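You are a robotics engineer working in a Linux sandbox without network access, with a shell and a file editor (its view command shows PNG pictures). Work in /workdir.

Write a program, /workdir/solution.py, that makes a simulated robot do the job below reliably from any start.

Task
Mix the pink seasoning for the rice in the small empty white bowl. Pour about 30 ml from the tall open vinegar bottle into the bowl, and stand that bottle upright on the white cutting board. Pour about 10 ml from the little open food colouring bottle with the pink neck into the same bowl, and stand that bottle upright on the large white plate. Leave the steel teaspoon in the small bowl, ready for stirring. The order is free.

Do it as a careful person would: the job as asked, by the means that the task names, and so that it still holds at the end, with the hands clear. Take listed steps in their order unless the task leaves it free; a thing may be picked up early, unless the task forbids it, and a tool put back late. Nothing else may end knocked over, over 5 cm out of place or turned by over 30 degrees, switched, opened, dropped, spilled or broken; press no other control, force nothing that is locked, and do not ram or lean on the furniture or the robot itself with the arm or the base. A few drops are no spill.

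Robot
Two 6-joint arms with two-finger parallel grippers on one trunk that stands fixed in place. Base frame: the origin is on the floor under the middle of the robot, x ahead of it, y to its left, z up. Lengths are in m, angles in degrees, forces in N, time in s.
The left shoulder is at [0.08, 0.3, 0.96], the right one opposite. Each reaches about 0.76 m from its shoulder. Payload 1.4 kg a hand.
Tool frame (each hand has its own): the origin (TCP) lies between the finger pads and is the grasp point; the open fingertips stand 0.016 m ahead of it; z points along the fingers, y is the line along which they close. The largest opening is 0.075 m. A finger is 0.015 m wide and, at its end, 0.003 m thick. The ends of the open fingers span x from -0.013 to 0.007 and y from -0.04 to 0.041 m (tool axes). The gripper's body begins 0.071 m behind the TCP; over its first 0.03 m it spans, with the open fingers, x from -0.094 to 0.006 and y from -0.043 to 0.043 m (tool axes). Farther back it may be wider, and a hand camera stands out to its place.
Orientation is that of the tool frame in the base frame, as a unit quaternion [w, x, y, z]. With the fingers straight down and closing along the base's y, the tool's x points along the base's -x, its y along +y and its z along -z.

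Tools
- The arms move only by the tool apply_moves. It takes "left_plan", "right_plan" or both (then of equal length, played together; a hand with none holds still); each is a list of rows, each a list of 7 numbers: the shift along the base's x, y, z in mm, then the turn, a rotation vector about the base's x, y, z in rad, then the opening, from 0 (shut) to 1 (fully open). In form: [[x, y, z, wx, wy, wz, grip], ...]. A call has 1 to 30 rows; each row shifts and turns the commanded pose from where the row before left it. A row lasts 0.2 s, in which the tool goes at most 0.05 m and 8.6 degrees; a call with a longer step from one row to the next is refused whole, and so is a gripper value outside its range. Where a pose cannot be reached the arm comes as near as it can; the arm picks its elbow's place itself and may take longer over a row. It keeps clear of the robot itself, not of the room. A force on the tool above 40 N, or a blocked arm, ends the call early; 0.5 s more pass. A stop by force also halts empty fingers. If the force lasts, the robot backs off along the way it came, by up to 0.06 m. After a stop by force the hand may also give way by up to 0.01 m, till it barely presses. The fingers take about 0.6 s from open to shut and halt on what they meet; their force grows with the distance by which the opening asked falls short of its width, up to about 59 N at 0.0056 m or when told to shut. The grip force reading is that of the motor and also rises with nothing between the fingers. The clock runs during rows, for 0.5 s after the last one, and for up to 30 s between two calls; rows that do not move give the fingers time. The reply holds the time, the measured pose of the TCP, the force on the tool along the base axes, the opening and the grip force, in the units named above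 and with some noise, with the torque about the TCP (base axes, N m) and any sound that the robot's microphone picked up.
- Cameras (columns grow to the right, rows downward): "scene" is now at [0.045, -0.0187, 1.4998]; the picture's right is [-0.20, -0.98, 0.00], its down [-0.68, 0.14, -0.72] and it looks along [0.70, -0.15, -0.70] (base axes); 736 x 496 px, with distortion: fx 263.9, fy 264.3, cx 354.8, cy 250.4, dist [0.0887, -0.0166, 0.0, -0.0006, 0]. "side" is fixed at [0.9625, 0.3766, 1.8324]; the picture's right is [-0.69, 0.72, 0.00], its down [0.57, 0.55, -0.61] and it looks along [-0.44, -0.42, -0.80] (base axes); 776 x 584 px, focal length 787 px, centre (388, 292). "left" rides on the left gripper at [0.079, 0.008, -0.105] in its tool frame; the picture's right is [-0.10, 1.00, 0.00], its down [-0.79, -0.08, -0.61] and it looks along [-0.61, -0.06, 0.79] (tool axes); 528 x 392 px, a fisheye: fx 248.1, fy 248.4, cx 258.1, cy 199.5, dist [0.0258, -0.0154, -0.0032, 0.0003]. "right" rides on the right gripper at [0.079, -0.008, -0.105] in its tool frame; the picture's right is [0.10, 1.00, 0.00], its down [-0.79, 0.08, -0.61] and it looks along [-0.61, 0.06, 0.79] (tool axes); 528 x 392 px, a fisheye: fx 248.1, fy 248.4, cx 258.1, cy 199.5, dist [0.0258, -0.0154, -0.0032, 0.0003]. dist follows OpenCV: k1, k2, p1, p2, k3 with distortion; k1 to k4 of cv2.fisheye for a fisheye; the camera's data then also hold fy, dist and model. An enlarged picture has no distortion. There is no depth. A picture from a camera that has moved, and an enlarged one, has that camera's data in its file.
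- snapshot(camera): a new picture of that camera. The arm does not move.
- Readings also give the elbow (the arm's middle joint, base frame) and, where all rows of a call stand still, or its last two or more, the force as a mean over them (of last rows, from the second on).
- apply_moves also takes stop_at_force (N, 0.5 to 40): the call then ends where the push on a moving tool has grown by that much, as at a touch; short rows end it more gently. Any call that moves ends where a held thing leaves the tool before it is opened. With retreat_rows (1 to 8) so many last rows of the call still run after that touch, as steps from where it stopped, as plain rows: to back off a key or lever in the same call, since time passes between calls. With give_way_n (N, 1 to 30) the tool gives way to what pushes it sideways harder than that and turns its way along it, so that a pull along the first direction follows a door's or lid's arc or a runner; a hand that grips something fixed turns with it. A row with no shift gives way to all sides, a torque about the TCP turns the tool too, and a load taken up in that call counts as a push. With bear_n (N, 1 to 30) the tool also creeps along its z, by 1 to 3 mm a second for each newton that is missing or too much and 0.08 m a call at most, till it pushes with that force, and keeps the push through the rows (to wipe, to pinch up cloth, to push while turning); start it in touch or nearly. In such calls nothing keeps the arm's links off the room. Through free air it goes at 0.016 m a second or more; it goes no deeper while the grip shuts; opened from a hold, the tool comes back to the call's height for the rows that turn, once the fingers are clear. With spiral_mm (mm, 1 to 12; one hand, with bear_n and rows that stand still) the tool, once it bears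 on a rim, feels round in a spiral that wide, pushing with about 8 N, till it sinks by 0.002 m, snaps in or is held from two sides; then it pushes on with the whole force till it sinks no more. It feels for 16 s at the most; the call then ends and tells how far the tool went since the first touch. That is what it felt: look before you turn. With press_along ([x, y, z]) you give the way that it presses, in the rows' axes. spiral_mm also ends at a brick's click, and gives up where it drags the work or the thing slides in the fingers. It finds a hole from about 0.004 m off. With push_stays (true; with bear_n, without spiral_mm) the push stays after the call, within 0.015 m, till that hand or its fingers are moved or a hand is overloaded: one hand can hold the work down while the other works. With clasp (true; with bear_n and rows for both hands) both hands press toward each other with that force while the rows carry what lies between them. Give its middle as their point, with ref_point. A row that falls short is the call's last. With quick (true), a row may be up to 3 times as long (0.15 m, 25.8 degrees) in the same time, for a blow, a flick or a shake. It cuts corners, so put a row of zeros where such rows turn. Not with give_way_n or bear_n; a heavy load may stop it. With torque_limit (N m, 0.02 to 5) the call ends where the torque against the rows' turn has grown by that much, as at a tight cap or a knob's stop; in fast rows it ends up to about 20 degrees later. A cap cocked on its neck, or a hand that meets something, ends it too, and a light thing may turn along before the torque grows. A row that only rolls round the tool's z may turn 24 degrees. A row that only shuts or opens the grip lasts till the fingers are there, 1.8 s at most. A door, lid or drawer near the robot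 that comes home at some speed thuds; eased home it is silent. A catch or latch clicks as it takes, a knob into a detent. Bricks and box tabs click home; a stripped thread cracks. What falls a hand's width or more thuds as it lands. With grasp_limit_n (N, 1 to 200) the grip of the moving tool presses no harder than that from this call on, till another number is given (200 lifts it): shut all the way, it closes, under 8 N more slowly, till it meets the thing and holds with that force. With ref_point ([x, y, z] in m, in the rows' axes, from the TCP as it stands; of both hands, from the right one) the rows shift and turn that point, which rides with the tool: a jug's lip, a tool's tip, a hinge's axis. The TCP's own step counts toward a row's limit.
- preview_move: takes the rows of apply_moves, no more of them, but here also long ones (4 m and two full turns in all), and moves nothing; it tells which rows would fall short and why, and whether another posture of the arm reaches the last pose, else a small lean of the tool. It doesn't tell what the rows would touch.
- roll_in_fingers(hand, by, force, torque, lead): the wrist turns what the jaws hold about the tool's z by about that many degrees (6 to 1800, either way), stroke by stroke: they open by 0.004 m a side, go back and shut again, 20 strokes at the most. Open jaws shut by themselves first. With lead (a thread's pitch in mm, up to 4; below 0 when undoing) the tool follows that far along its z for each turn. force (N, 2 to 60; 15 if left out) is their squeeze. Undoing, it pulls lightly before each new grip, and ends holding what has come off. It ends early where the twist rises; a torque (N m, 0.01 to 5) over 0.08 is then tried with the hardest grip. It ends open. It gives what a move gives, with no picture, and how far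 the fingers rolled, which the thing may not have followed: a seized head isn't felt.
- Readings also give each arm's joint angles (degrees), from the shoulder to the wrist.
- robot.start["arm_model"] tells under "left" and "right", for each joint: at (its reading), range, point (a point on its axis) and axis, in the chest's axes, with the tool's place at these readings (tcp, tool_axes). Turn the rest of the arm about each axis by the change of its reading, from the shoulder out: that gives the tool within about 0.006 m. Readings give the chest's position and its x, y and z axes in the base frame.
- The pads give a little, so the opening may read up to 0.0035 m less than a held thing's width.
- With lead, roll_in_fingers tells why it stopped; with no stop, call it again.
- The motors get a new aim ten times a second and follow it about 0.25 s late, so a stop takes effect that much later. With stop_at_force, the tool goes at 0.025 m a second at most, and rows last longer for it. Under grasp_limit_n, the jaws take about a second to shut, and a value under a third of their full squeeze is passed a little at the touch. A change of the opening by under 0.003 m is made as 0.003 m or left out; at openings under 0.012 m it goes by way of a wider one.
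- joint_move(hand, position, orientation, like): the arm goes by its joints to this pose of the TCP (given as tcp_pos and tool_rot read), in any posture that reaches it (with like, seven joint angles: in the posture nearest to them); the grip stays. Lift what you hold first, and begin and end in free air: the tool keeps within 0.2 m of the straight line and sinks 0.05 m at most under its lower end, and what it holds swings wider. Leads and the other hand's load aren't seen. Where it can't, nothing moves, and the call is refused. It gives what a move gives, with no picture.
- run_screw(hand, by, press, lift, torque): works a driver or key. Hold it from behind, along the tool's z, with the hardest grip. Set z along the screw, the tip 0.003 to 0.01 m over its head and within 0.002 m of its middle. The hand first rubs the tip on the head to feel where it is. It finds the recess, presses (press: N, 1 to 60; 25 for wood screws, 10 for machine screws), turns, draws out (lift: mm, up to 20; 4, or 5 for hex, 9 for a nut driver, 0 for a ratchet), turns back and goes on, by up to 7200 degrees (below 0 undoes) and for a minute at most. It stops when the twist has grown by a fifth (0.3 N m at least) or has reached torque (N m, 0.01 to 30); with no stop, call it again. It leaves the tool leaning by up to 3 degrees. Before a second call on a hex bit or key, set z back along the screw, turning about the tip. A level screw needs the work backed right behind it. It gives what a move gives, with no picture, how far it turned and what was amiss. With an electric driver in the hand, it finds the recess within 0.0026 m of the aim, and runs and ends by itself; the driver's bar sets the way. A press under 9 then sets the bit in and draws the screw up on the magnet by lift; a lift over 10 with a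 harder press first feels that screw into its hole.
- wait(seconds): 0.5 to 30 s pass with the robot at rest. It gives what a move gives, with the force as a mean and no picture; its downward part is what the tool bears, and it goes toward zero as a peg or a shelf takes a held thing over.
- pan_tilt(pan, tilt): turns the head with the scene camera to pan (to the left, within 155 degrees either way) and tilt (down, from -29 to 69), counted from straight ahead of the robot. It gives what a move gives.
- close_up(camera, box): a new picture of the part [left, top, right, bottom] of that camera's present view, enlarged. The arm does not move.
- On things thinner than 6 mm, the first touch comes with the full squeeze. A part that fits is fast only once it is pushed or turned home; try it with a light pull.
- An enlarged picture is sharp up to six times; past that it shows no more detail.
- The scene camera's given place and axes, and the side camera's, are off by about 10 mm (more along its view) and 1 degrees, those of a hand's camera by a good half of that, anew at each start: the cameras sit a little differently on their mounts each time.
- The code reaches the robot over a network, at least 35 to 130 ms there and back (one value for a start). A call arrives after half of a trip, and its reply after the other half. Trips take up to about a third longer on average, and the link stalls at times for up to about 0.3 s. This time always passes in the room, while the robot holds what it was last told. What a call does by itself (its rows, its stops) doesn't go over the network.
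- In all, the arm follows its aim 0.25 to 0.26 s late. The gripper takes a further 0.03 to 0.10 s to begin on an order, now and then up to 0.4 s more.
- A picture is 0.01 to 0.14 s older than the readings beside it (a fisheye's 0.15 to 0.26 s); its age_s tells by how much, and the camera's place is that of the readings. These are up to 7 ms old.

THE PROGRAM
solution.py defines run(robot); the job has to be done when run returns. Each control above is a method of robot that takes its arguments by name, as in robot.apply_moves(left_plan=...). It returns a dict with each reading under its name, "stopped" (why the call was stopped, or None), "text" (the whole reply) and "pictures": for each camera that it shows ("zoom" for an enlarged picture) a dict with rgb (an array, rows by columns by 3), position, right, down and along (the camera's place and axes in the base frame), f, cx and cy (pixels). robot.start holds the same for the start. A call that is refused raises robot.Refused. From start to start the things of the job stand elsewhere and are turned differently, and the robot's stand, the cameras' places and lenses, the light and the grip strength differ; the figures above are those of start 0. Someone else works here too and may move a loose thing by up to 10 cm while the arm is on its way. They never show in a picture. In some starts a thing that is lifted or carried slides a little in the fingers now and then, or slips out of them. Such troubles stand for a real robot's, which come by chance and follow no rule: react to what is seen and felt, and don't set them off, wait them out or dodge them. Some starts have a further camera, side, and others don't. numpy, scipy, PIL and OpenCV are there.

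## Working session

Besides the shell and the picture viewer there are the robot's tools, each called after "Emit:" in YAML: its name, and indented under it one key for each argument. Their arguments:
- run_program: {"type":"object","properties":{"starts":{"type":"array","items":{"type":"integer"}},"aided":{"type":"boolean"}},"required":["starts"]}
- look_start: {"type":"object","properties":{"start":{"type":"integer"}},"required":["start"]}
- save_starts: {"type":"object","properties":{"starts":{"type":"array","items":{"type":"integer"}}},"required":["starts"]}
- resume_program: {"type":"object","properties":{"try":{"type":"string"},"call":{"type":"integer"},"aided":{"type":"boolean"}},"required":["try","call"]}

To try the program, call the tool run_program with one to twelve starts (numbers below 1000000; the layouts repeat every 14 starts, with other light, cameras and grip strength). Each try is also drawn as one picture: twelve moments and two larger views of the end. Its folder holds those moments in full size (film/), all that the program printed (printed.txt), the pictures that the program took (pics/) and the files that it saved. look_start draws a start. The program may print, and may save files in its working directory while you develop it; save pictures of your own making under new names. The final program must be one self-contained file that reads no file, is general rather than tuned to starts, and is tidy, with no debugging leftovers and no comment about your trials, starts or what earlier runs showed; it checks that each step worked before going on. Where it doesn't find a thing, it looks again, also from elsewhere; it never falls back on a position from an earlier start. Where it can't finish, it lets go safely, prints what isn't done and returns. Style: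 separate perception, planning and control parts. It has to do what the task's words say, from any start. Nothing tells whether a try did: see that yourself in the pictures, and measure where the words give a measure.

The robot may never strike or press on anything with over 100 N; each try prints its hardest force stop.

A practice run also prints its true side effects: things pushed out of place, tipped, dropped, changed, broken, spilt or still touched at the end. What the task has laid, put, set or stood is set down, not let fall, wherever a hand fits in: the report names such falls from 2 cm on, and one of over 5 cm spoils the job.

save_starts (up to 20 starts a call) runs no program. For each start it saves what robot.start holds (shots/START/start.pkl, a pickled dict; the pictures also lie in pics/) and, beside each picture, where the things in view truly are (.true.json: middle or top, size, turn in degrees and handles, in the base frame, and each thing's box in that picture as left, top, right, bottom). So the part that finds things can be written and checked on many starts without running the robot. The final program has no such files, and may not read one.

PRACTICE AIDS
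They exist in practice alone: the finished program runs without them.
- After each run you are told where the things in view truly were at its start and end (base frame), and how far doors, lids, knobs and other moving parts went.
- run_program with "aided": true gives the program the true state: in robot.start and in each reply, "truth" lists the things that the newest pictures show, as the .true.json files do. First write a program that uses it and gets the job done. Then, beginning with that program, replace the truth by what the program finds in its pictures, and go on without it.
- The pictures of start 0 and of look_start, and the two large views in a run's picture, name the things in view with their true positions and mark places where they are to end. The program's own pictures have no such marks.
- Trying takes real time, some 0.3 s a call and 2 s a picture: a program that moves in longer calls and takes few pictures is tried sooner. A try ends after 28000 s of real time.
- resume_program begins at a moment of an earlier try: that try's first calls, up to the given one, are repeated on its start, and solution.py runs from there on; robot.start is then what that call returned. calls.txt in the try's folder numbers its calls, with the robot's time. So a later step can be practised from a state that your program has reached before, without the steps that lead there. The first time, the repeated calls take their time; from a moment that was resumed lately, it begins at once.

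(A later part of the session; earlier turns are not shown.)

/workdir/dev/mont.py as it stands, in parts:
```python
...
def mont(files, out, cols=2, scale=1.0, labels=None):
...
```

View /workdir/runs/070_start344/film.png

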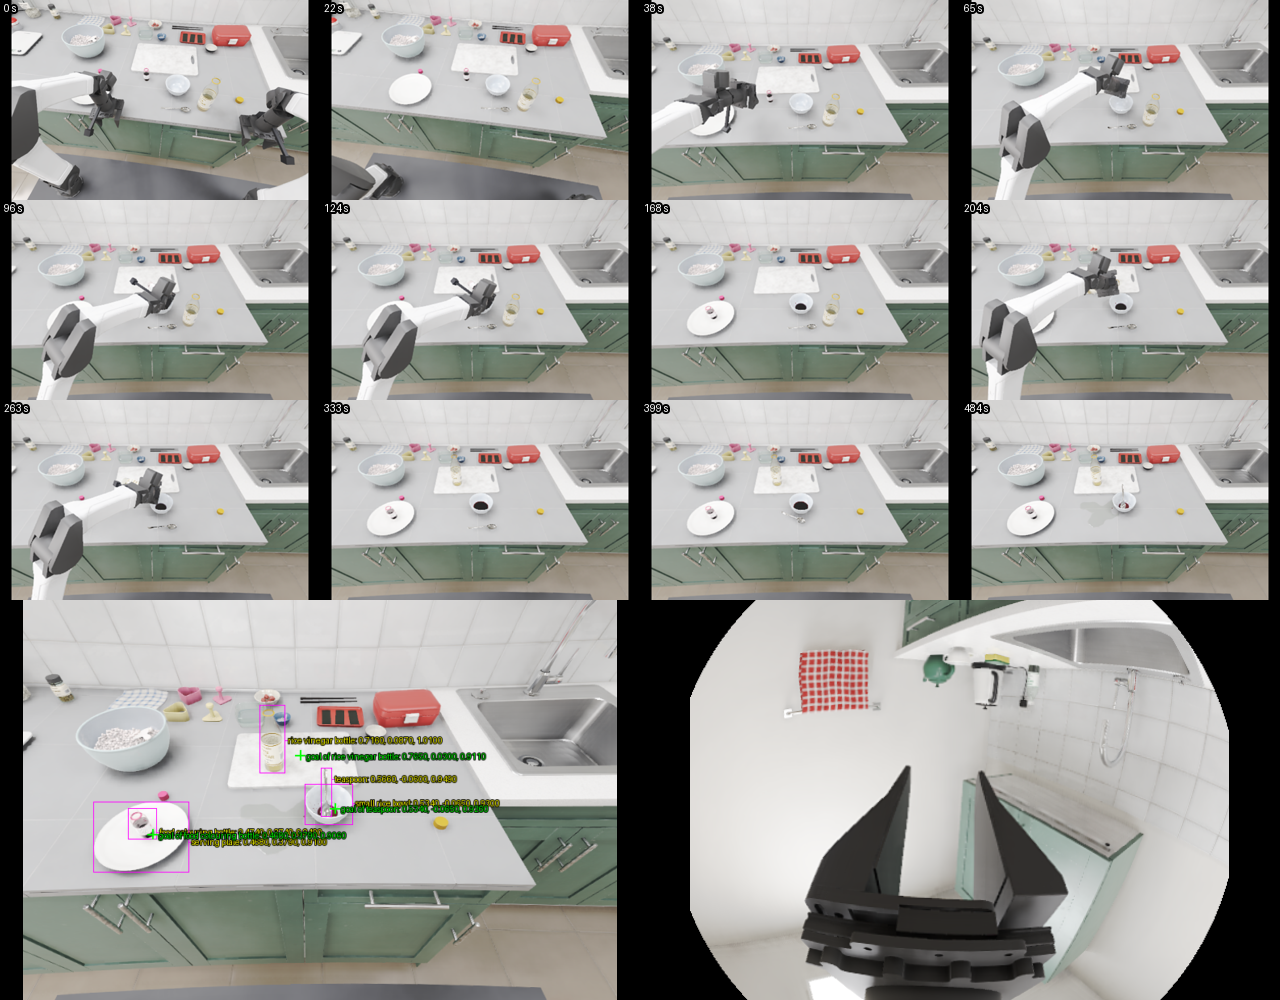

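```bash
cd /workdir; cat dev/mont.py; cat dev/h5.py; cat dev/d9.py; cat dev/ends.py
```

```text
import sys
from PIL import Image, ImageDraw
def mont(files, out, cols=2, scale=1.0, labels=None):
    ims=[Image.open(f).convert('RGB') if isinstance(f,str) else Image.fromarray(f) for f in files]
    if scale!=1: ims=[i.resize((int(i.width*scale),int(i.height*scale)),Image.LANCZOS) for i in ims]
    w=max(i.width for i in ims); h=max(i.height for i in ims)
    rows=(len(ims)+cols-1)//cols
    M=Image.new('RGB',(w*cols,h*rows))
    for k,i in enumerate(ims):
        M.paste(i,((k%cols)*w,(k//cols)*h))
        t=labels[k] if labels else (files[k][-28:] if isinstance(files[k],str) else str(k))
        ImageDraw.Draw(M).text(((k%cols)*w+3,(k//cols)*h+3),t,fill=(255,0,0))
    M.save(out)
if __name__=='__main__':
    mont(sys.argv[4:],sys.argv[1],int(sys.argv[2]),float(sys.argv[3]))
import sys,json,glob,cv2,numpy as np
sys.path.insert(0,'/workdir'); from solution import *
def pic(f):
    p=json.load(open(f[:-4]+'.json')); p['rgb']=cv2.imread(f)[...,::-1]; return p
if __name__=='__main__':
  d='../runs/042_start252/pics/'; ims=[]
  for a in (231,236,240,244,248):
    v=joined([View(pic(d+f'{k}_zoom.png')) for k in (a,a+1)])
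    s,p=find_ring(v,VINEGAR,WORK_AREA,COUNTER); s2,p2=find_ring(v,VINEGAR,area_round(shift(.762,-.089),.04),COUNTER+.011)
    print(a,round(s,2),place(p).round(3),round(s2,2),place(p2).round(3))
    c=v.pixels(np.array([.762,-.089,1.03])).astype(int)
    ims.append(cv2.resize(v.rgb[max(c[1]-90,0):c[1]+110,c[0]-50:c[0]+50][...,::-1].astype(np.uint8),(300,600),interpolation=cv2.INTER_CUBIC))
  r=cv2.imread(d+'251_right.png'); cv2.imwrite('../view/a.png',np.hstack(ims+[cv2.resize(r,(808,600))]))
import glob,sys
from mont import mont
R=sorted(glob.glob(f'/workdir/runs/{sys.argv[1]}_*'))
mont([sorted(glob.glob(r+'/pics/*.png'))[-1] for r in R],'../view/a.png',4,.45,[r[-3:] for r in R])
import glob,sys
from mont import mont
from PIL import Image
import numpy as np
R=sorted(glob.glob(f'/workdir/runs/{sys.argv[1]}_*'))
ims=[]
for r in R:
    im=Image.open(sorted(glob.glob(r+'/film/*.png'))[-1]).convert('RGB')
    w,h=im.size
    ims.append(np.array(im.crop((int(w*.2),int(h*.25),int(w*.75),int(h*.72))).resize((500,290),Image.LANCZOS)))
mont(ims,'../view/b.png',3,1,[r[-3:] for r in R])
```

```bash
cd /workdir/dev; python3 - <<'E'
from mont import mont
d='../runs/070_start344/pics/'
fs=['252_right','257_zoom','261_right','266_zoom','275_zoom','279_zoom','283_left','290_zoom','292_zoom','295_left','304_zoom','308_zoom']
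mont([d+f+'.png' for f in fs],'../view/a.png',4,.62,fs)
E
cat parts/30_plan*.py 2>/dev/null | head -5; ls parts; wc -l parts/*
```

```text
# ======================================================================================
# Planning
# ======================================================================================

HEADINGS = np.arange(-180, 180, 7.5)
00_head.py
10_geometry.py
20_perception.py
30_planning.py
40_control.py
50_job.py
   91 parts/00_head.py
  139 parts/10_geometry.py
  679 parts/20_perception.py
  438 parts/30_planning.py
  201 parts/40_control.py
  438 parts/50_job.py
 1986 total
```

View /workdir/view/a.png

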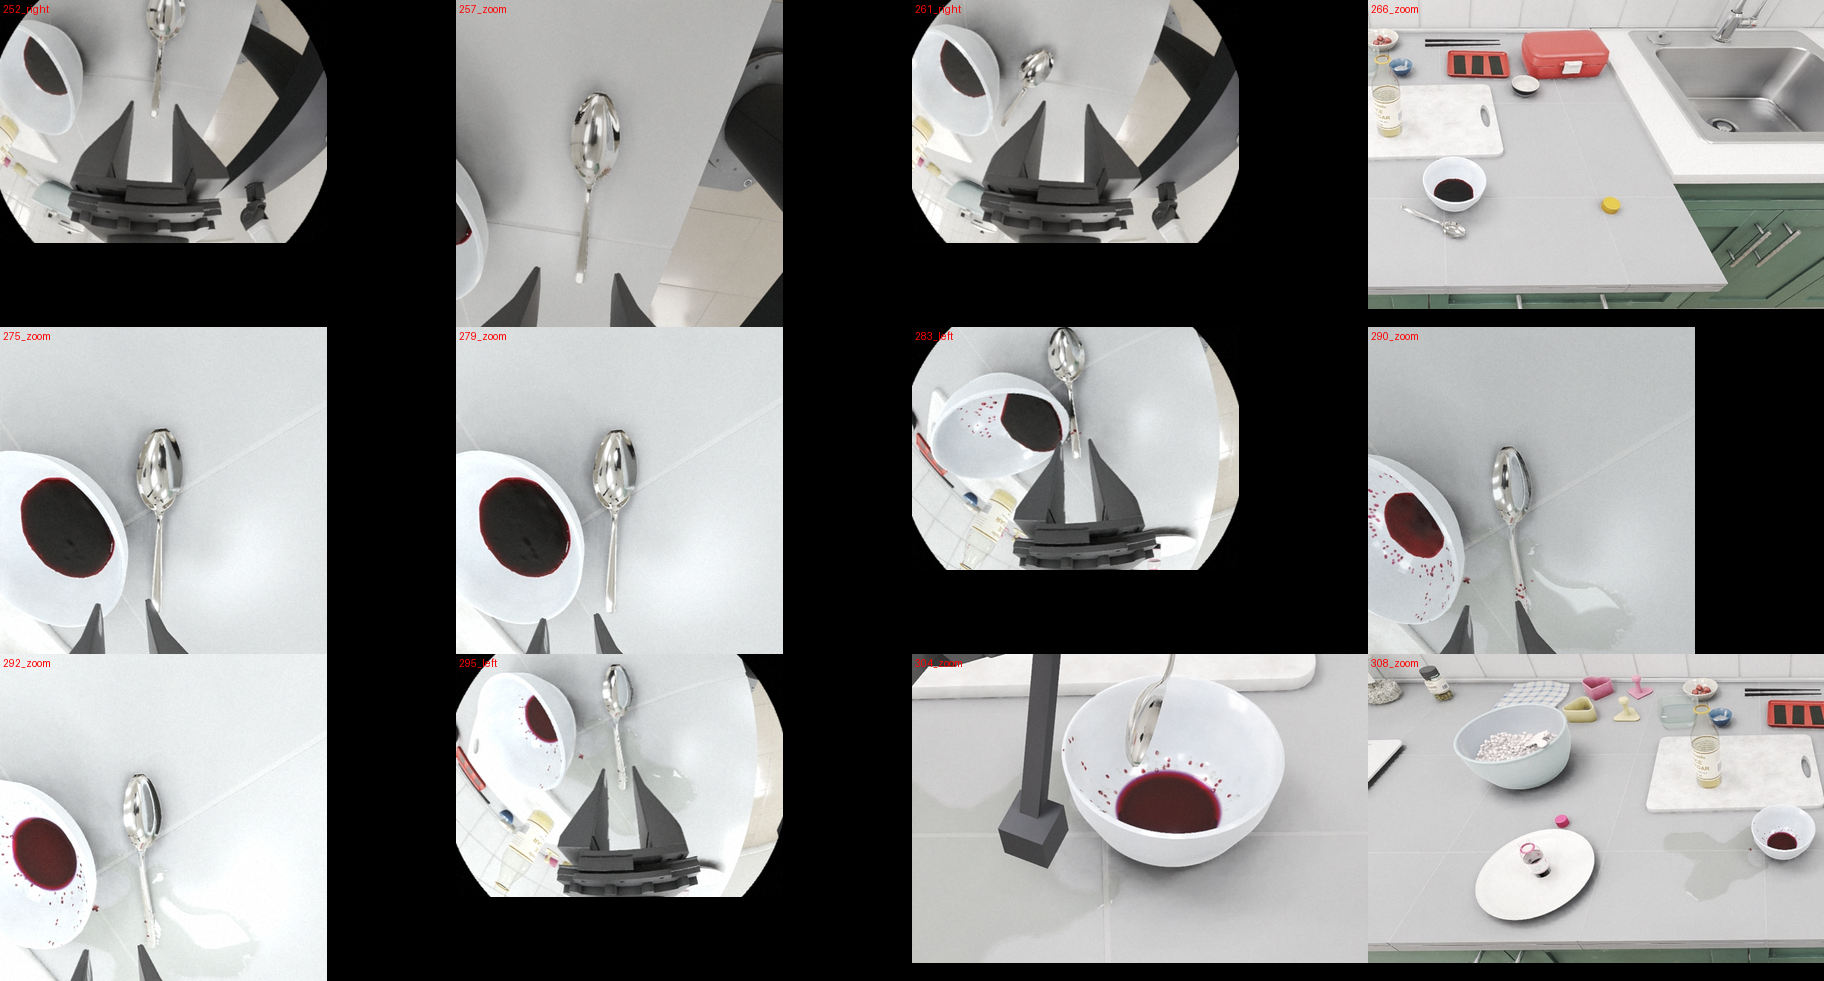

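```bash
cd /workdir/dev; cat parts/00_head.py; cat parts/30_planning.py
```

```text
"""Mix the pink rice seasoning: dose two bottles into the bowl, put them away, add the spoon.

Parts: the things, geometry, perception, planning, control and the job itself.
Lengths are in m, angles in degrees, volumes in ml. Poses are 4x4 matrices, and most functions
take whole stacks of them.
"""
from dataclasses import dataclass, replace
from typing import Callable

import cv2
import numpy as np
from numpy.linalg import inv, norm
from scipy.ndimage import gaussian_filter1d, map_coordinates
from scipy.spatial.transform import Rotation


class Setback(Exception):
    """A step did not work; the job looks again and repeats it."""


class GiveUp(Exception):
    """A step cannot be finished."""


# ======================================================================================
# The things
# ======================================================================================

COUNTER = 0.900
BOARD_SIZE, BOARD_TOP = np.array([0.264, 0.380]), 0.011
PLATE_RADIUS, PLATE_RIM, PLATE_FLAT, PLATE_TOP = 0.100, 0.019, 0.058, 0.006
BOWL_RADIUS, BOWL_RIM, BOWL_FLOOR = 0.0583, 0.059, 0.008
BOWL_INSIDE = np.array([(0.0, 0.0074), (0.016, 0.0075), (0.024, 0.0092), (0.0293, 0.0118), (0.034, 0.0146),
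                        (0.0375, 0.0173), (0.040, 0.0197), (0.0431, 0.0236), (0.0453, 0.0277),
                        (0.0486, 0.0345), (0.0520, 0.0470)])  # radius and height
BOWL_BENDS = ((0.0539, 0.0385, (0.28, 0.5)), (0.0422, 0.016, (0.56, 1.3)))  # outside: radius, height, slopes
BOWL_SCALE = np.array([(0.0, 0), (0.017, 0.8), (0.0206, 2.6), (0.0222, 5), (0.0258, 6.9), (0.0268, 8),
                       (0.0276, 10.7), (0.029, 14.7), (0.034, 29), (0.0371, 39.3), (0.0385, 44.4),
                       (0.041, 53.5), (0.0456, 95), (0.052, 200)])  # radius of the pool's dark part, and ml
SPOON_LENGTH = 0.140


@dataclass(frozen=True)
class Bottle:
    name: str
    radius: float
    height: float
    mouth: float          # radius of the lip
    ring: tuple           # radius and height of the coloured neck ring
    stripes: tuple        # heights of the label's two stripes
    absorbs: int          # the colour channel in which ring and stripes are dark
    weight: float         # N
    squeeze: float        # N
    grips: tuple          # TCP beyond the axis, TCP above the foot, pitch of the tool, cost
    dose: float
    aim: float            # what the pours are planned for, so that on average they give the dose
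    portion: float        # the most that one short pour is to give
    runs_on: float        # the part of a pour's yield that comes again at the same tilt
    per_degree: float     # what each further degree adds to it
    goal: str


COLOURING = Bottle(
    "colouring", radius=0.0153, height=0.086, mouth=0.009, ring=(0.0105, 0.0672), stripes=(0.0168, 0.0417),
    absorbs=1, weight=0.8, squeeze=40, dose=10.0, aim=10.3, portion=4.3, runs_on=0.0, per_degree=2.0, goal="plate",
    grips=((-0.003, 0.046, 33, 0), (-0.003, 0.044, 38, 0), (-0.004, 0.051, 29, 0.3), (-0.004, 0.057, 30, 1)))
VINEGAR = Bottle(
    "vinegar", radius=0.029, height=0.198, mouth=0.013, ring=(0.0142, 0.1815), stripes=(0.0326, 0.100),
    absorbs=2, weight=4.5, squeeze=200, dose=30.0, aim=29.0, portion=8.0, runs_on=0.57, per_degree=6.2, goal="board",
    grips=((0.001, 0.094, 16, 0), (0.001, 0.089, 23, 0), (0.001, 0.105, 8, 0.8)))

BOTTLES = {bottle.name: bottle for bottle in (COLOURING, VINEGAR)}
CAPS = {"pink cap": COLOURING, "yellow cap": VINEGAR}

# What a thing takes up, as upright rings in its own frame: x, height, ring radius, thickness.
BULK = {
    "vinegar": [(0, z, 0, t) for z, t in ((0.015, 0.032), (0.04, 0.031), (0.065, 0.031),
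                                          (0.09, 0.031), (0.115, 0.030), (0.14, 0.024),
                                          (0.165, 0.018), (0.186, 0.018))],
    "colouring": [(0, z, 0, t) for z, t in ((0.009, 0.018), (0.03, 0.018), (0.05, 0.017),
                                            (0.068, 0.013), (0.079, 0.011))],
    "bowl": [(0, z, r, 0.005) for r, z in ((0.056, 0.057), (0.054, 0.047), (0.051, 0.036),
                                           (0.047, 0.025), (0.040, 0.015), (0.030, 0.007))],
    "plate": [(0, 0.015, 0.096, 0.005), (0, 0.010, 0.084, 0.006), (0, 0.005, 0.071, 0.006)],
    "spoon": [(0.012, 0.002, 0, 0.012), (0.031, 0.002, 0, 0.013)]
             + [(x, 0.007, 0, 0.007) for x in (0.055, 0.075, 0.095, 0.115, 0.133)],
    "yellow cap": [(0, 0.008, 0.008, 0.010)],
    "pink cap": [(0, 0.008, 0.004, 0.010)],
}


# ======================================================================================
# Planning
# ======================================================================================

HEADINGS = np.arange(-180, 180, 7.5)
APPROACH_SLOPE = 32          # the hand comes down on a bottle this steeply
STATIONS = (0.13, 0.11, 0.06, 0.0)  # where it stops and looks on the way in
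HOVER = 0.03                 # a held bottle starts and ends its travel this high
LEANS = (0, 6, 12)           # set down with such a lean, a bottle rights itself
WELL_IN = 0.5                # from this x on, a thing is well behind the counter's front edge
POUR_REST, POUR_READY = 60, 70  # tilts of a bottle: drawn back, and with the lip in its place
POUR_FIRST, POUR_END = 82, 95   # tilts between which a part-filled bottle begins to run
POUR_HEIGHTS = np.array([0.03, 0.038, 0.046, 0.056])  # of the lip over the rim
POUR_CREEP = 0.3             # least rise of the tilt after a pour that has given nothing
EXTRA_CARRY = 2.0            # cost of standing a bottle down and taking it up once more
SPOON_HOVER = 0.06
FINGER_PLAY = 0.004          # room beside each finger on its way down to the spoon


@dataclass
class Load:
    """A thing in the hand, with its pose in the tool frame."""
    name: str
    hold: np.ndarray
    width: float
    opening: float  # how far the fingers open to take or leave it
    cost: float = 0.0
    secure: bool = True

    def tool_for(self, pose):
        return pose @ inv(self.hold)

    def has_slid_to_neck(self, width):
        """Fingers that close well below a bottle's width have slid up to its shoulder or neck."""
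        return self.name in BOTTLES and width < 0.8 * self.width

    def take_by_neck(self, width):
        """Moves the hold up to where the bottle is about this wide."""
        bottle = BOTTLES[self.name]
        height = bottle.height * np.interp(width / bottle.radius, (0.8, 1.6), (0.85, 0.7))
        self.hold = self.hold @ shift(z=place(inv(self.hold))[2] - height)
        self.width, self.secure = width, False


@dataclass
class Pour:
    """A way to tip a bottle about its lip. Its fields may be arrays of candidates."""
    bottle: Bottle
    bowl: np.ndarray
    toward: float   # heading of the mouth
    twist: float    # 0 with the hand on top of the bottle
    above: float    # height of the lip over the rim
    dx: float       # the lip's offset from the middle of the bowl
    dy: float
    aside: tuple = (0, 0, 0)  # how far it draws back between pours

    def lip(self):
        return (shift(*place(self.bowl)) @ shift(self.dx, self.dy) @ turn(Z, self.toward)
                @ shift(-0.004, 0, BOWL_RIM + self.above))

    def pose(self, angle):
        lift = self.bottle.height * np.maximum(np.cos(np.radians(angle)) - 0.17, 0)
        back = np.clip((POUR_READY - angle) / (POUR_READY - POUR_REST), 0, 1)
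        return (shift(*(back * part for part in self.aside)) @ self.lip() @ shift(z=lift) @ turn(Y, angle)
                @ shift(-self.bottle.mouth, 0, -self.bottle.height) @ turn(Z, self.twist))


def bottle_loads(bottle):
    return [Load(bottle.name, inv(shift(beyond, 0, height) @ turn(Y, pitch) @ LEVEL_TOOL),
                 2 * bottle.radius, min(2 * bottle.radius + 0.028, OPENING), cost)
            for beyond, height, pitch, cost in bottle.grips]


def centred(hold, bottle):
    """The nearest pose that a bottle can have between shut fingers."""
    middle = hold @ shift(z=bottle.stripes[1])
    axis = middle[:3, 2]
    return stepped(middle, [0, -middle[1, 3], 0], np.cross(axis, axis * [1, 0, 1])) @ shift(z=-bottle.stripes[1])


def slip_between(a, b):
    """How far a thing has slid (m) and turned (degrees) in the fingers from one hold to another."""
    return norm(place(inv(a)) - place(inv(b))), tilt(inv(a) @ b)


def is_secure(hold, bottle):
    """Tells whether the bottle lies on the pads: neither at the tips nor behind, where it is wedged inward."""
    beyond, _, height = place(inv(hold))
    pitch = tilt(hold) - 90
    return (-0.014 < beyond < 0.011 and abs(height - bottle.grips[0][1]) < 0.016 + 0.05 * bottle.height
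            and abs(pitch - bottle.grips[0][2]) < 20)


def stand_off(stand, distance):
    """The frame of a standing bottle, drawn back along the way that the hand comes in."""
    slope = np.radians(APPROACH_SLOPE)
    return stand @ shift(-np.cos(slope) * distance, 0, np.sin(slope) * distance)


def park_pose(hand):
    outward = turn(Z, 60 if hand == "left" else -60)
    return shift(*SHOULDER[hand]) @ outward @ shift(0.38, 0, 0.22) @ turn(Y, 12) @ LEVEL_TOOL


def cheapest(cost):
    index = np.unravel_index(np.argmin(cost), cost.shape)
    return cost[index], index


@dataclass
class Planner:
    """Chooses poses and routes for one hand among the things."""
    hand: str
    as_read: Callable  # from the hand's true poses to those that its joints have to take
    things: dict
    eye: np.ndarray    # where the scene camera is

    def without(self, *names):
        return replace(self, things={name: pose for name, pose in self.things.items() if name not in names})

    # ---- costs ----

    def arm_balls(self, joints, opening):
        parts = (FOREARM_BALLS, WRIST_BALLS, hand_balls(opening))
        centres = [carry(pose, balls[:, :3]) for pose, balls in zip(links(self.hand, joints), parts)]
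        return np.concatenate(centres, -2), np.concatenate(parts)[:, 3]

    def gap_to_things(self, centres, radii):
        x, y, z = np.moveaxis(centres.astype(np.float32), -1, 0)
        gap = np.full(x.shape, np.inf, np.float32)
        for name in self.things.keys() & BULK.keys():
            for along, height, ring, thickness in BULK[name]:
                cx, cy, cz = place(self.things[name] @ shift(along, 0, height)).tolist()
                out = np.sqrt((x - cx) ** 2 + (y - cy) ** 2) - ring
                np.minimum(gap, np.sqrt(out ** 2 + (z - cz) ** 2) - thickness, out=gap)
        return (gap - radii).min(-1)

    def gap_to_counter(self, centres, radii):
        ground = COUNTER + BOARD_TOP * on_board(self.things["board"], centres, -0.01)
        return (centres[..., 2] - ground - radii).min(-1)

    @staticmethod
    def load_balls(load, tools):
        balls = np.array([(x, 0, z, thickness) for x, z, _, thickness in BULK[load.name]])
        return carry(tools @ load.hold, balls[:, :3]), balls[:, 3]

    @staticmethod
    def tightness(gap, scale, least=0.0):
        return np.where(gap > least, 3 * np.exp(-np.maximum(gap, 0) / scale), np.inf)

    def cost(self, tools, opening, load=None, low_tips=False):
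        """Cost of ways (..., step, 4, 4): it grows near obstacles and joint limits."""
        joints, room = joints_for(self.hand, tools)
        room_as_read = joints_for(self.hand, self.as_read(tools))[1].min(-1)
        cost = self.tightness(room.min(-1), 7, least=2)
        cost[...] = (cost + 3 * np.exp(-np.maximum(room_as_read, -20) / 7)) / 2
        able = np.isfinite(cost)
        if able.any():
            centres, radii = self.arm_balls(joints[able], opening)
            gap = self.gap_to_things(centres, radii)
            if load:
                gap = np.minimum(gap, self.gap_to_things(*self.load_balls(load, tools[able])))
            solid = radii > (0.0085 if low_tips else 0)
            under = self.gap_to_counter(centres[..., solid, :], radii[solid])
            cost[able] += (self.tightness(gap.min(-1), 0.012, least=0.002)
                           + self.tightness(under.min(-1), 0.006))
        return cost

    # ---- bottles ----

    def stands(self, load, spots):
        """Poses (spot, heading) in which the hand takes or leaves a bottle, and their costs."""
        stands = shift(*np.transpose(spots))[:, None] @ turn(Z, HEADINGS)
        free = self.without(load.name)
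        way_in = stand_off(stands[..., None, :, :], np.array([0, 0.03, 0.06, 0.095, STATIONS[0]]))
        way_up = shift(z=HOVER) @ stands[..., None, :, :]
        cost = free.cost(load.tool_for(np.concatenate([way_in, way_up], -3)), load.opening)
        aslant = (HEADINGS - heading(spots - SHOULDER[self.hand])[:, None] + 180) % 360 - 180
        return stands, cost + 0.3 * (aslant / 60) ** 2

    def pick(self, load):
        stands, cost = self.stands(load, place(self.things[load.name])[None])
        cost, index = cheapest(cost)
        return cost + load.cost, stands[index]

    def goal_spots(self, bottle):
        """Spots on the bottle's board or plate, and what each costs for being off the middle."""
        if bottle.goal == "board":
            x, y = grid(np.arange(-0.09, 0.091, 0.01), np.arange(-0.14, 0.141, 0.02))
            to_edge, top = (BOARD_SIZE / 2 - np.abs(np.c_[x, y])).min(-1), BOARD_TOP
        else:
            x, y = grid(*[np.arange(-0.032, 0.033, 0.008)] * 2)
            to_edge, top = PLATE_FLAT - np.hypot(x, y), PLATE_TOP
        spots = carry(self.things[bottle.goal], np.stack([x, y, top + 0 * x], -1))
        cost = 3 * self.tightness(to_edge - bottle.radius, 0.012, least=0.01) + (np.hypot(x, y) / 0.12) ** 2
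        return spots[np.isfinite(cost)], cost[np.isfinite(cost)]

    def put(self, bottle, load):
        spots, edge = self.goal_spots(bottle)
        stands, cost = self.stands(load, spots)
        crowd = self.without(bottle.name, bottle.goal).gap_to_things(spots[:, None], bottle.radius)
        cost, index = cheapest(cost + (edge + self.tightness(crowd, 0.012, least=0.015))[:, None])
        return cost, stands[index]

    def put_for(self, other, bottle, load):
        """A free spot on the counter from which the other planner's hand can take the bottle up."""
        x, y = grid(np.arange(0.43, 0.65, 0.03), np.arange(-0.2, 0.3, 0.03))
        spots = np.stack([x, y, COUNTER + 0 * x], -1)
        gap = self.without(bottle.name).gap_to_things(spots[:, None] + [0, 0, 0.01], bottle.radius)
        free = (gap > 0.025) & ~on_board(self.things["board"], spots, -bottle.radius - 0.02)
        for name, radius in (("plate", PLATE_RADIUS), ("bowl", BOWL_RADIUS)):
            free &= apart(shift(x, y), self.things[name]) > radius + bottle.radius + 0.025
        if not free.any():
            return np.inf, None
        stands, cost = self.stands(load, spots[free])
        onward = other.stands(bottle_loads(bottle)[0], spots[free])[1].min(-1)
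        cost, index = cheapest(cost + onward[:, None])
        return cost, stands[index]

    def pour_cost(self, pour, load):
        angles = np.array([POUR_REST, 65, POUR_READY, 80, 88, POUR_END])
        cost = self.without(load.name).cost(load.tool_for(pour.pose(angles)), load.width, load)
        return cost + 40 * np.ravel(pour.above - POUR_HEIGHTS[0])

    def pour(self, bottle, load):
        """A pour that keeps the hand off the bowl and the stream, and the pool in sight."""
        toward, twist, above, nearer = grid(HEADINGS, np.arange(-70, 71, 10), POUR_HEIGHTS, (0, 0.015))
        dx, dy, _ = circle(nearer, 0, heading(SHOULDER[self.hand] - place(self.things["bowl"]))).T
        choices = toward, twist, above, dx, dy
        pours = Pour(bottle, self.things["bowl"], *(values[:, None] for values in choices))
        cost = self.pour_cost(pours, load)
        able = np.flatnonzero(np.isfinite(cost))
        cost[able] += self.tightness(self.gap_to_stream(bottle, load, twist[able]), 0.004, least=0.006)
        cost[able] += self.pool_hidden(load.tool_for(pours.pose(POUR_REST)[able, 0]), load) ** 2
        cost += 50 * nearer + (twist / 70) ** 4
        cost, index = cheapest(cost)
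        pour = Pour(bottle, self.things["bowl"], *(values[index] for values in choices))
        return cost, replace(pour, aside=self.drawn_back(pour, load))

    def adapted(self, pour, load):
        """The same pour from the height that suits a changed hold. None if it no longer fits."""
        cost, index = cheapest(self.cost_with_view(replace(pour, above=POUR_HEIGHTS[:, None]), load))
        return replace(pour, above=POUR_HEIGHTS[index]) if np.isfinite(cost) else None

    @staticmethod
    def gap_to_stream(bottle, load, twist):
        """How far beside the stream the edge of the lower finger passes the bottle's mouth."""
        edge = carry(inv(load.hold), FINGER_EDGE)
        beyond_axis = np.interp(bottle.height, edge[:, 2], edge[:, 0])
        angle = np.radians(np.abs(twist))
        return bottle.radius * np.cos(angle) - beyond_axis * np.sin(angle)

    def drawn_back(self, pour, load):
        """How far the bottle draws back between pours, to leave the pool in full view."""
        asides = np.array(grid(*[np.arange(-0.06, 0.061, 0.015)] * 2, (0, 0.02, 0.04)))
        cost = self.cost_with_view(replace(pour, aside=asides[..., None]), load) + 200 * (asides ** 2).sum(0)
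        return asides[:, np.argmin(cost)]

    def cost_with_view(self, pours, load):
        return self.pour_cost(pours, load) + 6 * self.pool_hidden(load.tool_for(pours.pose(POUR_REST)[:, 0]), load)

    def pool_hidden(self, tools, load):
        """The part of the pool's edge that arm and bottle hide from the scene camera."""
        arm = self.arm_balls(joints_for(self.hand, tools)[0], load.width)
        held = self.load_balls(load, tools)
        centres, radii = np.concatenate([arm[0], held[0]], -2), np.concatenate([arm[1], held[1]])
        bowl = place(self.things["bowl"])
        sights = bowl + circle(0.038, 0.017, heading(bowl - self.eye) + np.arange(-110, 111, 10)) - self.eye
        offsets = centres - self.eye
        along = offsets @ (sights / norm(sights, axis=-1, keepdims=True)).T
        aside = (offsets ** 2).sum(-1, keepdims=True) - along ** 2
        return (aside < (radii[:, None] + 0.004) ** 2).any(-2).mean(-1)

    # ---- spoon ----

    def lay(self, load):
        """The spoon's pose in the bowl: scoop on the floor, handle just over the rim."""
        toward, slope, roll = grid(HEADINGS, (41, 46, 52, 58), np.arange(-45, 46, 15))
        poses = (shift(*place(self.things["bowl"])) @ turn(Z, toward) @ shift(-0.014, 0, BOWL_FLOOR + 0.004)
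                 @ turn(Y, -slope) @ turn(X, roll) @ shift(z=-0.008))
        tools = load.tool_for(shift(z=np.array([0, 0.03, SPOON_HOVER])) @ poses[:, None])
        cost = self.without("spoon").cost(tools, 0.02) + (slope - 40) * 0.04 + (roll / 40) ** 2
        cost, index = cheapest(cost)
        return cost, poses[index]

    def take_spoon(self):
        """A grip on the handle, fingertips on the counter, with which the spoon can be laid."""
        options = []
        for along, toward, pitch in zip(*grid((0.072, 0.095, 0.105), (0, 180), np.arange(46, 111, 8))):
            lean = np.arange(-30, 31, 6)
            grips = (shift(along) @ turn(X, lean) @ turn(Z, toward) @ turn(Y, pitch) @ LEVEL_TOOL
                     @ shift(z=-0.016))
            tools = shift(z=np.array([0, 0.03, SPOON_HOVER])) @ (self.things["spoon"] @ grips)[:, None]
            for opening, narrow in ((0.036, 0), (0.024, 1.5)):
                cost = self.without("spoon").cost(tools, opening + 2 * FINGER_PLAY, low_tips=True)
                cost, index = cheapest(cost + (lean / 12) ** 2)
                cost += narrow + ((pitch - 80) / 50) ** 2 + ((along - 0.095) / 0.018) ** 2
                options.append((cost, Load("spoon", inv(grips[index]), 0.008, opening)))
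        best = np.inf, None
        for cost, load in sorted(options, key=lambda option: option[0]):
            if cost < best[0]:
                best = min(best, (cost + self.lay(load)[0], load), key=lambda option: option[0])
        return best

    def spoon_lookouts(self, load, camera):
        """Poses near the grip, in the spoon's frame, from which the hand's camera sees the whole spoon.

        The shiny handle may look like the counter from one of them, and stand out from the next.
        """
        along, up = np.arange(-0.06, 0.061, 0.01), np.array([[0.085], [0.11], [SPOON_HOVER], [0.135]])
        poses = load.tool_for(shift(along, 0, up))
        ends = carry(inv(poses), place(shift(np.array([-0.02, SPOON_LENGTH + 0.02]))))
        cut_off = ~camera.shows(camera.pixels(ends)).all(-1)
        cost = self.without("spoon").cost((self.things["spoon"] @ poses)[:, :, None], load.opening, low_tips=True)
        cost += 6 * cut_off + 300 * along ** 2
        return [poses[k, cost[k].argmin()] for k in range(len(up)) if np.isfinite(cost[k].min())]

    def lookouts(self):
        """Poses from which the hand's camera looks down on the counter, the easiest first."""
        x, y = grid((0.46, 0.58), np.arange(-0.3, 0.31, 0.15))
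        toward, pitch, height = grid(HEADINGS, (75, 90), (0.12, 0.17))
        tools = (shift(x, y, COUNTER)[:, None] @ turn(Z, toward) @ shift(0.03, 0, height)
                 @ turn(Y, pitch) @ LEVEL_TOOL)
        cost = self.cost(tools[:, :, None], OPENING)
        return [tools[k, cost[k].argmin()] for k in np.argsort(cost.min(1)) if cost[k].min() < 2]

    # ---- travel ----

    def route(self, start, goal, opening, load=None):
        """Joint angles from start to goal, by way of poses above, nearer the shoulder or beside them."""
        for asides in (((0,), (0,)), ((0,), (-0.1, 0.1)), ((-0.1, 0.1), (0,)), ((-0.1, 0.1), (-0.1, 0.1))):
            cost, corners = self.best_route((start, goal), asides, opening, load)
            if np.isfinite(cost):
                return corners
        raise Setback(f"no free way for the {self.hand} arm")

    def best_route(self, poses, asides, opening, load):
        ends, vias = [], []
        for end, aside in zip(poses, asides):
            back, aside, up = grid((0, 0.08, 0.16), aside, (0, 0.04, 0.08, 0.13, 0.19))
            detours = carry(turn(Z, heading(place(end) - SHOULDER[self.hand])), place(shift(-back, aside, up)))
            joints, room = joints_for(self.hand, np.concatenate([[end], shift(*detours.T) @ end]))
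            ends.append(joints[0])
            vias.append(joints[room > min(room[0], 3) - 1e-6])
        first, second = grid(range(len(vias[0])), range(len(vias[1])))
        corners = np.stack(np.broadcast_arrays(ends[0], vias[0][first], vias[1][second], ends[1]), 1)
        legs = [corners[:, [k]] + (corners[:, [k + 1]] - corners[:, [k]]) * np.linspace(0, 1, count)[:, None]
                for k, count in enumerate((6, 24, 6))]
        joints = np.concatenate(legs, 1)
        free = self.without(load.name) if load else self
        centres, radii = free.arm_balls(joints, opening)
        tools = links(self.hand, joints)[2]
        gap = np.minimum(free.gap_to_things(centres, radii), free.gap_to_counter(centres, radii))
        cost = np.abs(np.diff(corners, axis=1)).max(-1).sum(-1) / 100
        if load:
            held = self.load_balls(load, tools)
            gap = np.minimum(gap, np.minimum(free.gap_to_things(*held), free.gap_to_counter(*held)))
            cost += np.maximum(tilt(tools @ load.hold).max(-1) - POUR_REST - 5, 0) * 0.3 * (load.name in BOTTLES)
            ahead, _, height = np.moveaxis(held[0].min(-2), -1, 0)  # a load is carried low, and over the counter
            cost += 15 * (height.mean(-1) - COUNTER + np.maximum(WELL_IN - ahead.min(-1), 0))
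        least = min(gap[0, 0], gap[0, -1], 0.008) - 0.004
        cost += 3 * self.tightness(gap.min(-1), 0.015, least) + 6 * np.exp(-np.maximum(gap, 0) / 0.02).mean(-1)
        cost, index = cheapest(cost)
        return cost, corners[index]


@dataclass
class Errand:
    """One grip on a bottle: which hand takes it, how, and whether that hand is to pour."""
    cost: float
    hand: str
    load: Load
    stand: np.ndarray
    pours: bool


def plan_errand(planners, bottle, to_pour):
    """The next grip on a bottle. Where one hand cannot do all, it passes the bottle on."""
    options = []
    for hand, planner in planners.items():
        for load in bottle_loads(bottle):
            rest = min(planner.put(bottle, load)[0], 2 * EXTRA_CARRY if to_pour else np.inf)
            rest += planner.pour(bottle, load)[0] if to_pour else 0
            options.append((hand, load, *planner.pick(load), rest))
    errands = []
    for hand, load, cost, stand, rest in options:
        passed_on = 2 * EXTRA_CARRY + min(option[-1] for option in options if option[0] != hand)
        errands.append(Errand(cost + min(rest, passed_on), hand, load, stand, to_pour and rest <= passed_on))
    return min(errands, key=lambda errand: errand.cost)


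class Dosing:
    """Keeps count of what a bottle has given, and chooses the tilt of each short pour."""

    def __init__(self, bottle):
        self.bottle, self.before, self.poured = bottle, None, 0.0
        self.was_on_target = False
        self.closed = False  # once it is, what the bowl gains is not from this bottle
        self.angles = dict.fromkeys(HANDS, POUR_FIRST)  # the hands do not feel a tilt alike

    @property
    def on_target(self):
        return self.poured > 0.91 * self.bottle.aim

    @property
    def near_enough(self):
        """Too little is missing to take the bottle up again. A full dose stands unless clearly disproved."""
        return self.poured > (0.76 if self.was_on_target else 0.87) * self.bottle.dose

    @property
    def too_much(self):
        return self.poured > 1.25 * self.bottle.dose

    def note(self, volume):
        """Takes in the bowl's content, and gives how much it has gained."""
        self.before = volume if self.before is None else self.before
        gain, self.poured = volume - self.before - self.poured, volume - self.before
        self.was_on_target |= self.on_target
        return max(gain, 0)

    def portion_of(self, missing):
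        """Equal portions leave no small rest, which would hang at the lip."""
        return missing / max(np.ceil(missing / self.bottle.portion), 1)

    def advance(self, hand, gain):
        """Sets the next tilt from what the last pour has yielded.

        What has failed to run may all come at once, so the tilt then grows by less.
        """
        bottle, missing = self.bottle, self.bottle.aim - self.poured
        if gain > 0.45 * self.portion_of(missing + gain):
            self.angles[hand] += (self.portion_of(missing) - bottle.runs_on * gain) / bottle.per_degree
        else:
            self.angles[hand] += max(0.3 * missing / bottle.per_degree, POUR_CREEP)

    def back_off(self, hand, degrees):
        """The tilt is no longer sure by this much."""
        self.angles[hand] = max(self.angles[hand] - degrees, POUR_FIRST)
```

```bash
cd /workdir/dev; cat parts/40_control.py; cat parts/10_geometry.py
```

```text
# ======================================================================================
# Control
# ======================================================================================

ROW_TIME, ROW_SHIFT, ROW_TURN, MOST_ROWS = 0.2, 0.047, np.radians(8.0), 30
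JOINT_STIFFNESS = np.array([80, 80, 80, 12, 12, 12])  # N m / rad
LIFT_LOST = 0.0035  # how much of a lift friction takes, for each N of the load
BRISK, STEADY, GENTLE = (0.20, 36), (0.13, 24), (0.05, 10)  # m/s and degrees/s


class Link:
    """The robot's controls, and its latest readings."""

    def __init__(self, robot):
        self.robot, self.readings = robot, dict(robot.start)

    def call(self, name, **arguments):
        try:
            reply = getattr(self.robot, name)(**arguments)
        except self.robot.Refused as refusal:
            raise Setback(f"{name} was refused: {refusal}") from refusal
        self.readings.update(reply)
        return reply

    def wait(self, seconds):
        self.call("wait", seconds=seconds)

    def snapshot(self, camera):
        return self.call("snapshot", camera=camera)["pictures"][camera]

    def close_up(self, camera, box):
        return self.call("close_up", camera=camera, box=box)["pictures"]["zoom"]


def paced(way, pace):
    """One pose for each row along way(t), t from 0 to 1, starting and ending softly."""
    t = np.linspace(0, 1, 61)
    poses = way(t)
    steps = [step_between(a, b) for a, b in zip(poses, poses[1:])]
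    seconds = np.cumsum([0] + [max(norm(move) / pace[0], np.degrees(norm(spin)) / pace[1], 1e-6)
                               for move, spin in steps])
    ramp = min(0.6, seconds[-1])
    rows = int(np.ceil((seconds[-1] + ramp) / ROW_TIME))
    middle = (np.arange(rows) + 0.5) / rows * (seconds[-1] + ramp)
    done = np.cumsum(np.minimum(np.minimum(middle, middle[::-1]) / ramp, 1))
    return way(np.interp(done / done[-1] * seconds[-1], seconds, t))


def straight(start, goal):
    move, spin = step_between(start, goal)
    return lambda t: np.array([stepped(start, move * part, spin * part) for part in t])


class Arm:
    """Moves one hand. It makes up for the sag of the soft joints and for a skewed wrist reading."""

    def __init__(self, link, hand):
        self.link, self.hand = link, hand
        self.skew, self.rise = np.eye(4), 0.0  # how the hand is truly turned and raised from its reading
        self.bias = np.zeros((2, 3))           # shift and turn that make up for friction
        self.aim = self.command = self.reading()
        self.grip = min(self.width() / OPENING, 1.0)
        self.load, self.weight = None, 0.0

    def reading(self):
        w, x, y, z = self.link.readings[f"{self.hand}_tool_rot"]
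        pose = shift(*self.link.readings[f"{self.hand}_tcp_pos"])
        pose[:3, :3] = Rotation.from_quat([x, y, z, w]).as_matrix()
        return pose

    def pose(self):
        return shift(z=self.rise) @ self.reading() @ self.skew

    def width(self):
        return self.link.readings[f"{self.hand}_width"]

    def holds(self):
        """Tells whether the load is still between the fingers, and forgets it if not."""
        if self.load and self.width() < (0.008 if self.load.name in BOTTLES else 0.0008):
            self.load, self.weight = None, 0.0
        return self.load is not None

    def learn(self, point, height, up=None):
        """Takes in the true height of a point, and which way is truly up; both in the tool frame."""
        before = self.pose()
        if up is not None:
            self.skew = self.skew @ stepped(np.eye(4), np.zeros(3), np.cross(up, before[2, :3]))
        self.rise += height - place(self.pose() @ shift(*point))[2]
        self.aim = self.aim @ inv(before) @ self.pose()

    def as_read(self, poses):
        """What the readings tell when the hand is truly at these poses."""
        return shift(z=-self.rise) @ poses @ inv(self.skew)

    def commands(self, poses, weights):
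        """What to ask of the arm so that it comes to these poses under the load's weight."""
        poses = np.array([stepped(pose, *self.bias) for pose in self.as_read(poses)])
        joints = joints_for(self.hand, poses)[0]
        moved = links(self.hand, joints[:, None] + 0.01 * np.eye(7, 6))[2]
        levers = (moved[:, :6, 2, 3] - moved[:, 6:, 2, 3]) / np.radians(0.01)
        sag = np.degrees(levers * weights[:, None] / JOINT_STIFFNESS)
        return within_reach(self.hand, links(self.hand, joints + sag)[2])

    def send(self, poses, weight, **options):
        """Plays the poses, one a row, while the weight borne changes to the one given. Tells what stopped it."""
        rows = []
        for command in self.commands(poses, np.linspace(self.weight, weight, len(poses) + 1)[1:]):
            move, spin = step_between(self.command, command)
            parts = int(max(norm(move) / ROW_SHIFT, norm(spin) / ROW_TURN)) + 1
            rows += [[*(move * 1000 / parts).tolist(), *(spin / parts).tolist(), self.grip]] * parts
            self.command = command
        self.aim, self.weight = poses[-1], weight
        for first in range(0, len(rows), MOST_ROWS):
            plan = {f"{self.hand}_plan": rows[first:first + MOST_ROWS]}
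            stopped = self.link.call("apply_moves", **plan, **options)["stopped"]
            if stopped:
                self.command = self.reading()
                return stopped
        return None

    def follow(self, poses, weight=None, **options):
        """Goes through the poses, and breaks off the step if the hand does not arrive with its load."""
        stopped = self.send(poses, self.weight if weight is None else weight, **options)
        if stopped or self.load and self.load.has_slid_to_neck(self.width()):
            self.recover()
            raise Setback(f"the {self.hand} arm has {stopped or 'lost its hold'}")
        move, spin = step_between(self.aim, self.pose())
        if norm(move) > 0.04 or norm(spin) > np.radians(12):
            self.go_on_from_here()
            raise Setback(f"the {self.hand} arm did not reach its aim")

    def recover(self):
        """After a stop it is unknown how much of a load the arm bears, until it has lifted it clear.

        A bottle that is held by its neck only is not lifted: most likely it has stayed on the ground.
        """
        self.bias = np.zeros((2, 3))
        self.link.wait(0.5)
        if self.holds() and self.load.has_slid_to_neck(self.width()):
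            self.load.take_by_neck(self.width())
            self.weight = 0.0
        elif self.load and self.weight:
            self.send(paced(straight(self.pose(), shift(z=0.015) @ self.pose()), GENTLE), self.weight)
        self.go_on_from_here()

    def go_on_from_here(self):
        self.aim, self.bias = self.pose(), np.zeros((2, 3))
        self.command = self.commands(self.aim[None], np.array([self.weight]))[0]

    def move(self, goal, pace=STEADY, **options):
        self.follow(paced(straight(self.aim, goal), pace), **options)

    def travel(self, corners, pace):
        def way(t):
            joints = [np.interp(t, np.linspace(0, 1, len(corners)), column) for column in corners.T]
            return links(self.hand, np.stack(joints, -1))[2]
        self.follow(paced(way, pace))

    def settle(self):
        """Takes out what friction leaves between the hand and its aim. For free air only."""
        for _ in range(2):
            move, spin = step_between(self.aim, self.pose())
            if norm(move) < 0.003 and norm(spin) < np.radians(1):
                return
            self.bias -= 0.85 * np.array([move, spin])
            self.follow(np.array([self.aim] * 2))

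    def trim(self):
        """Makes up in the moves to come for how far friction has left the hand beside its aim."""
        move = place(self.pose()) - place(self.aim)
        if norm(move) > 0.003:
            self.bias[0] -= 0.85 * move

    def set_fingers(self, width, **options):
        self.grip = float(np.clip(width / OPENING, 0, 1))
        self.follow(np.array([self.aim] * 2), **options)

    def lift(self, weight, height):
        """Takes over a load's weight and raises it, making up for what friction takes of the way."""
        goal = self.pose()[2, 3] + height
        self.follow(np.array([self.aim] * 7), weight=weight)
        self.move(shift(z=height + LIFT_LOST * weight) @ self.aim, GENTLE)
        missing = goal - self.pose()[2, 3]
        if missing > 0.003:
            self.move(shift(z=missing) @ self.aim, GENTLE)

    def unload(self):
        """After a touch: stops pressing, and lets the ground bear what is held."""
        pressed = self.pose()[2, 3] - self.aim[2, 3]
        self.move(shift(z=pressed - 0.004) @ self.aim, (0.015, 10), weight=0.0)

    def lower_to_touch(self, goal):
        """Sinks to the goal and on, until something holds the hand up. Tells whether it did."""
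        self.move(shift(z=-0.004) @ goal, GENTLE)
        for _ in range(8):
            if self.pose()[2, 3] - self.aim[2, 3] > 0.011:
                return True
            self.follow(np.array([shift(z=-0.002) @ self.aim, shift(z=-0.004) @ self.aim]))
        return False


# ======================================================================================
# Geometry
# ======================================================================================

X, Y, Z = range(3)
HANDS = ("left", "right")
SHOULDER = {"left": np.array([0.06, 0.3, 0.96]), "right": np.array([0.06, -0.3, 0.96])}
UPPER_ARM, FOREARM, WRIST, FLANGE = 0.264, (0.245, 0.060), 0.074, (0.044, 0.0, 0.1663)
JOINT_MIN = np.array([-140, -88, 2, -88, -88, -118])
JOINT_MAX = np.array([140, 118, 175, 88, 88, 118])
OPENING = 0.075


def shift(x=0.0, y=0.0, z=0.0):
    offset = np.stack(np.broadcast_arrays(x, y, z), -1)
    pose = np.tile(np.eye(4), offset.shape[:-1] + (1, 1))
    pose[..., :3, 3] = offset
    return pose


def turn(axis, degrees):
    angle = np.radians(degrees)
    i, j = (axis + 1) % 3, (axis + 2) % 3
    pose = np.tile(np.eye(4), np.shape(angle) + (1, 1))
    pose[..., i, i] = pose[..., j, j] = np.cos(angle)
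    pose[..., j, i], pose[..., i, j] = np.sin(angle), -np.sin(angle)
    return pose


LEVEL_TOOL = turn(Y, 90)  # fingers along +x, camera below


def place(pose):
    return pose[..., :3, 3]


def carry(pose, points):
    """The points of a frame, in the frame that its pose is given in."""
    return points @ np.swapaxes(pose[..., :3, :3], -1, -2) + pose[..., None, :3, 3]


def heading(vector):
    return np.degrees(np.arctan2(vector[..., 1], vector[..., 0]))


def tilt(pose):
    return np.degrees(np.arccos(np.clip(pose[..., 2, 2], -1, 1)))


def apart(a, b):
    """Distance of two poses over the counter."""
    return norm(place(a)[..., :2] - place(b)[..., :2], axis=-1)


def step_between(a, b):
    """Shift and rotation vector (rad) that lead from pose a to pose b."""
    return place(b) - place(a), Rotation.from_matrix(b[:3, :3] @ a[:3, :3].T).as_rotvec()


def stepped(pose, move, spin):
    result = shift(*move) @ pose
    result[:3, :3] = Rotation.from_rotvec(spin).as_matrix() @ pose[:3, :3]
    return result


def circle(radius, z, degrees):
    angle = np.radians(degrees)
    return np.stack(np.broadcast_arrays(radius * np.cos(angle), radius * np.sin(angle), z), -1)


def grid(*axes):
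    """All combinations of the given values, one flat array for each axis."""
    return [values.ravel() for values in np.meshgrid(*axes, indexing="ij")]


def on_board(board, points, margin):
    local = carry(inv(board), points)
    return (np.abs(local[..., :2]) < BOARD_SIZE / 2 - margin).all(-1)


def links(hand, joints):
    """Poses of the forearm, the wrist and the tool."""
    q = np.moveaxis(joints, -1, 0)
    forearm = (shift(*SHOULDER[hand]) @ turn(Z, q[0]) @ shift(0.02) @ turn(Y, q[1])
               @ shift(z=UPPER_ARM) @ turn(Y, q[2] - 90))
    wrist = forearm @ shift(FOREARM[0], 0, FOREARM[1]) @ turn(Y, q[3]) @ shift(WRIST)
    return forearm, wrist, wrist @ turn(Z, q[4]) @ turn(X, q[5]) @ LEVEL_TOOL @ shift(*FLANGE)


def joints_for(hand, tool):
    """Joint angles for a tool pose, or for the nearest within reach, and the room left (degrees, or 2 mm)."""
    wrist = place(tool @ inv(shift(*FLANGE))) - SHOULDER[hand]
    yaw = heading(wrist)
    local = turn(Z, -yaw) @ tool @ LEVEL_TOOL.T
    pitch = np.arctan2(-local[..., 2, 0], local[..., 0, 0])
    swing = np.arcsin(np.clip(local[..., 1, 0], -1, 1))
    roll = np.arctan2(-local[..., 1, 2], local[..., 1, 1])
    out = norm(wrist[..., :2], axis=-1) - 0.02 - WRIST * np.cos(pitch)
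    up = wrist[..., 2] + WRIST * np.sin(pitch)
    forearm = np.hypot(*FOREARM)
    spare = UPPER_ARM + forearm - np.hypot(out, up)
    out, up = np.array([out, up]) * (1 + np.minimum(spare - 0.002, 0) / np.hypot(out, up))
    span = np.hypot(out, up)
    cosine = (span ** 2 + UPPER_ARM ** 2 - forearm ** 2) / (2 * span * UPPER_ARM)
    rise = np.arctan2(up, out) + np.arccos(np.clip(cosine, -1, 1))
    dip = (np.arctan2(FOREARM[1], FOREARM[0])
           - np.arctan2(up - UPPER_ARM * np.sin(rise), out - UPPER_ARM * np.cos(rise)))
    joints = np.stack([yaw, *np.degrees([np.pi / 2 - rise, dip + rise, pitch - dip, swing, roll])], -1)
    room = np.minimum(joints - JOINT_MIN, JOINT_MAX - joints).min(-1)
    return joints, np.minimum(room, spare * 500)


def within_reach(hand, tools):
    """The nearest poses that the arm can take; they give up a little of their turn to keep their place."""
    for part in (0.25,) * 15 + (1,):
        joints = joints_for(hand, tools)[0]
        reached = links(hand, joints + part * (np.clip(joints, JOINT_MIN + 1, JOINT_MAX - 1) - joints))[2]
        tools = shift(*(place(tools) - place(reached)).T) @ reached
    return reached


def hand_balls(opening):
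    """Balls (x, y, z, radius) in the tool frame that cover the gripper and its camera."""
    finger = ((0, 0.011, 0.005), (-0.003, 0, 0.007), (-0.002, -0.015, 0.008), (-0.018, -0.015, 0.008),
              (-0.004, -0.032, 0.011), (-0.033, -0.03, 0.008), (-0.006, -0.052, 0.015),
              (-0.03, -0.052, 0.013), (-0.055, -0.05, 0.011), (-0.082, -0.055, 0.009))
    return np.array([(x, side * (opening / 2 + 0.8 * r), z, r) for side in (1, -1) for x, z, r in finger]
                    + [(x, y, -0.076, 0.015) for x in (-0.083, -0.057, -0.031, -0.005)
                       for y in (-0.032, 0, 0.032)]
                    + [(-0.044, 0, z, 0.034) for z in (-0.105, -0.14, -0.175)]
                    + [(x, 0, -0.12, 0.011) for x in (0, 0.02, 0.04, 0.06)]
                    + [(0.087, 0, -0.116, 0.021)])


FINGER_EDGE = np.array([(-0.005, 0, 0.016), (-0.049, 0, -0.031), (-0.093, 0, -0.051)])
WRIST_BALLS = np.array([(0, 0, 0.055, 0.042), (-0.04, 0, 0.01, 0.04), (-WRIST, 0, 0, 0.045)])
FOREARM_BALLS = np.array([(FOREARM[0] * t, 0, FOREARM[1] * t, 0.045) for t in (0, 0.2, 0.4, 0.6, 0.8)])
```

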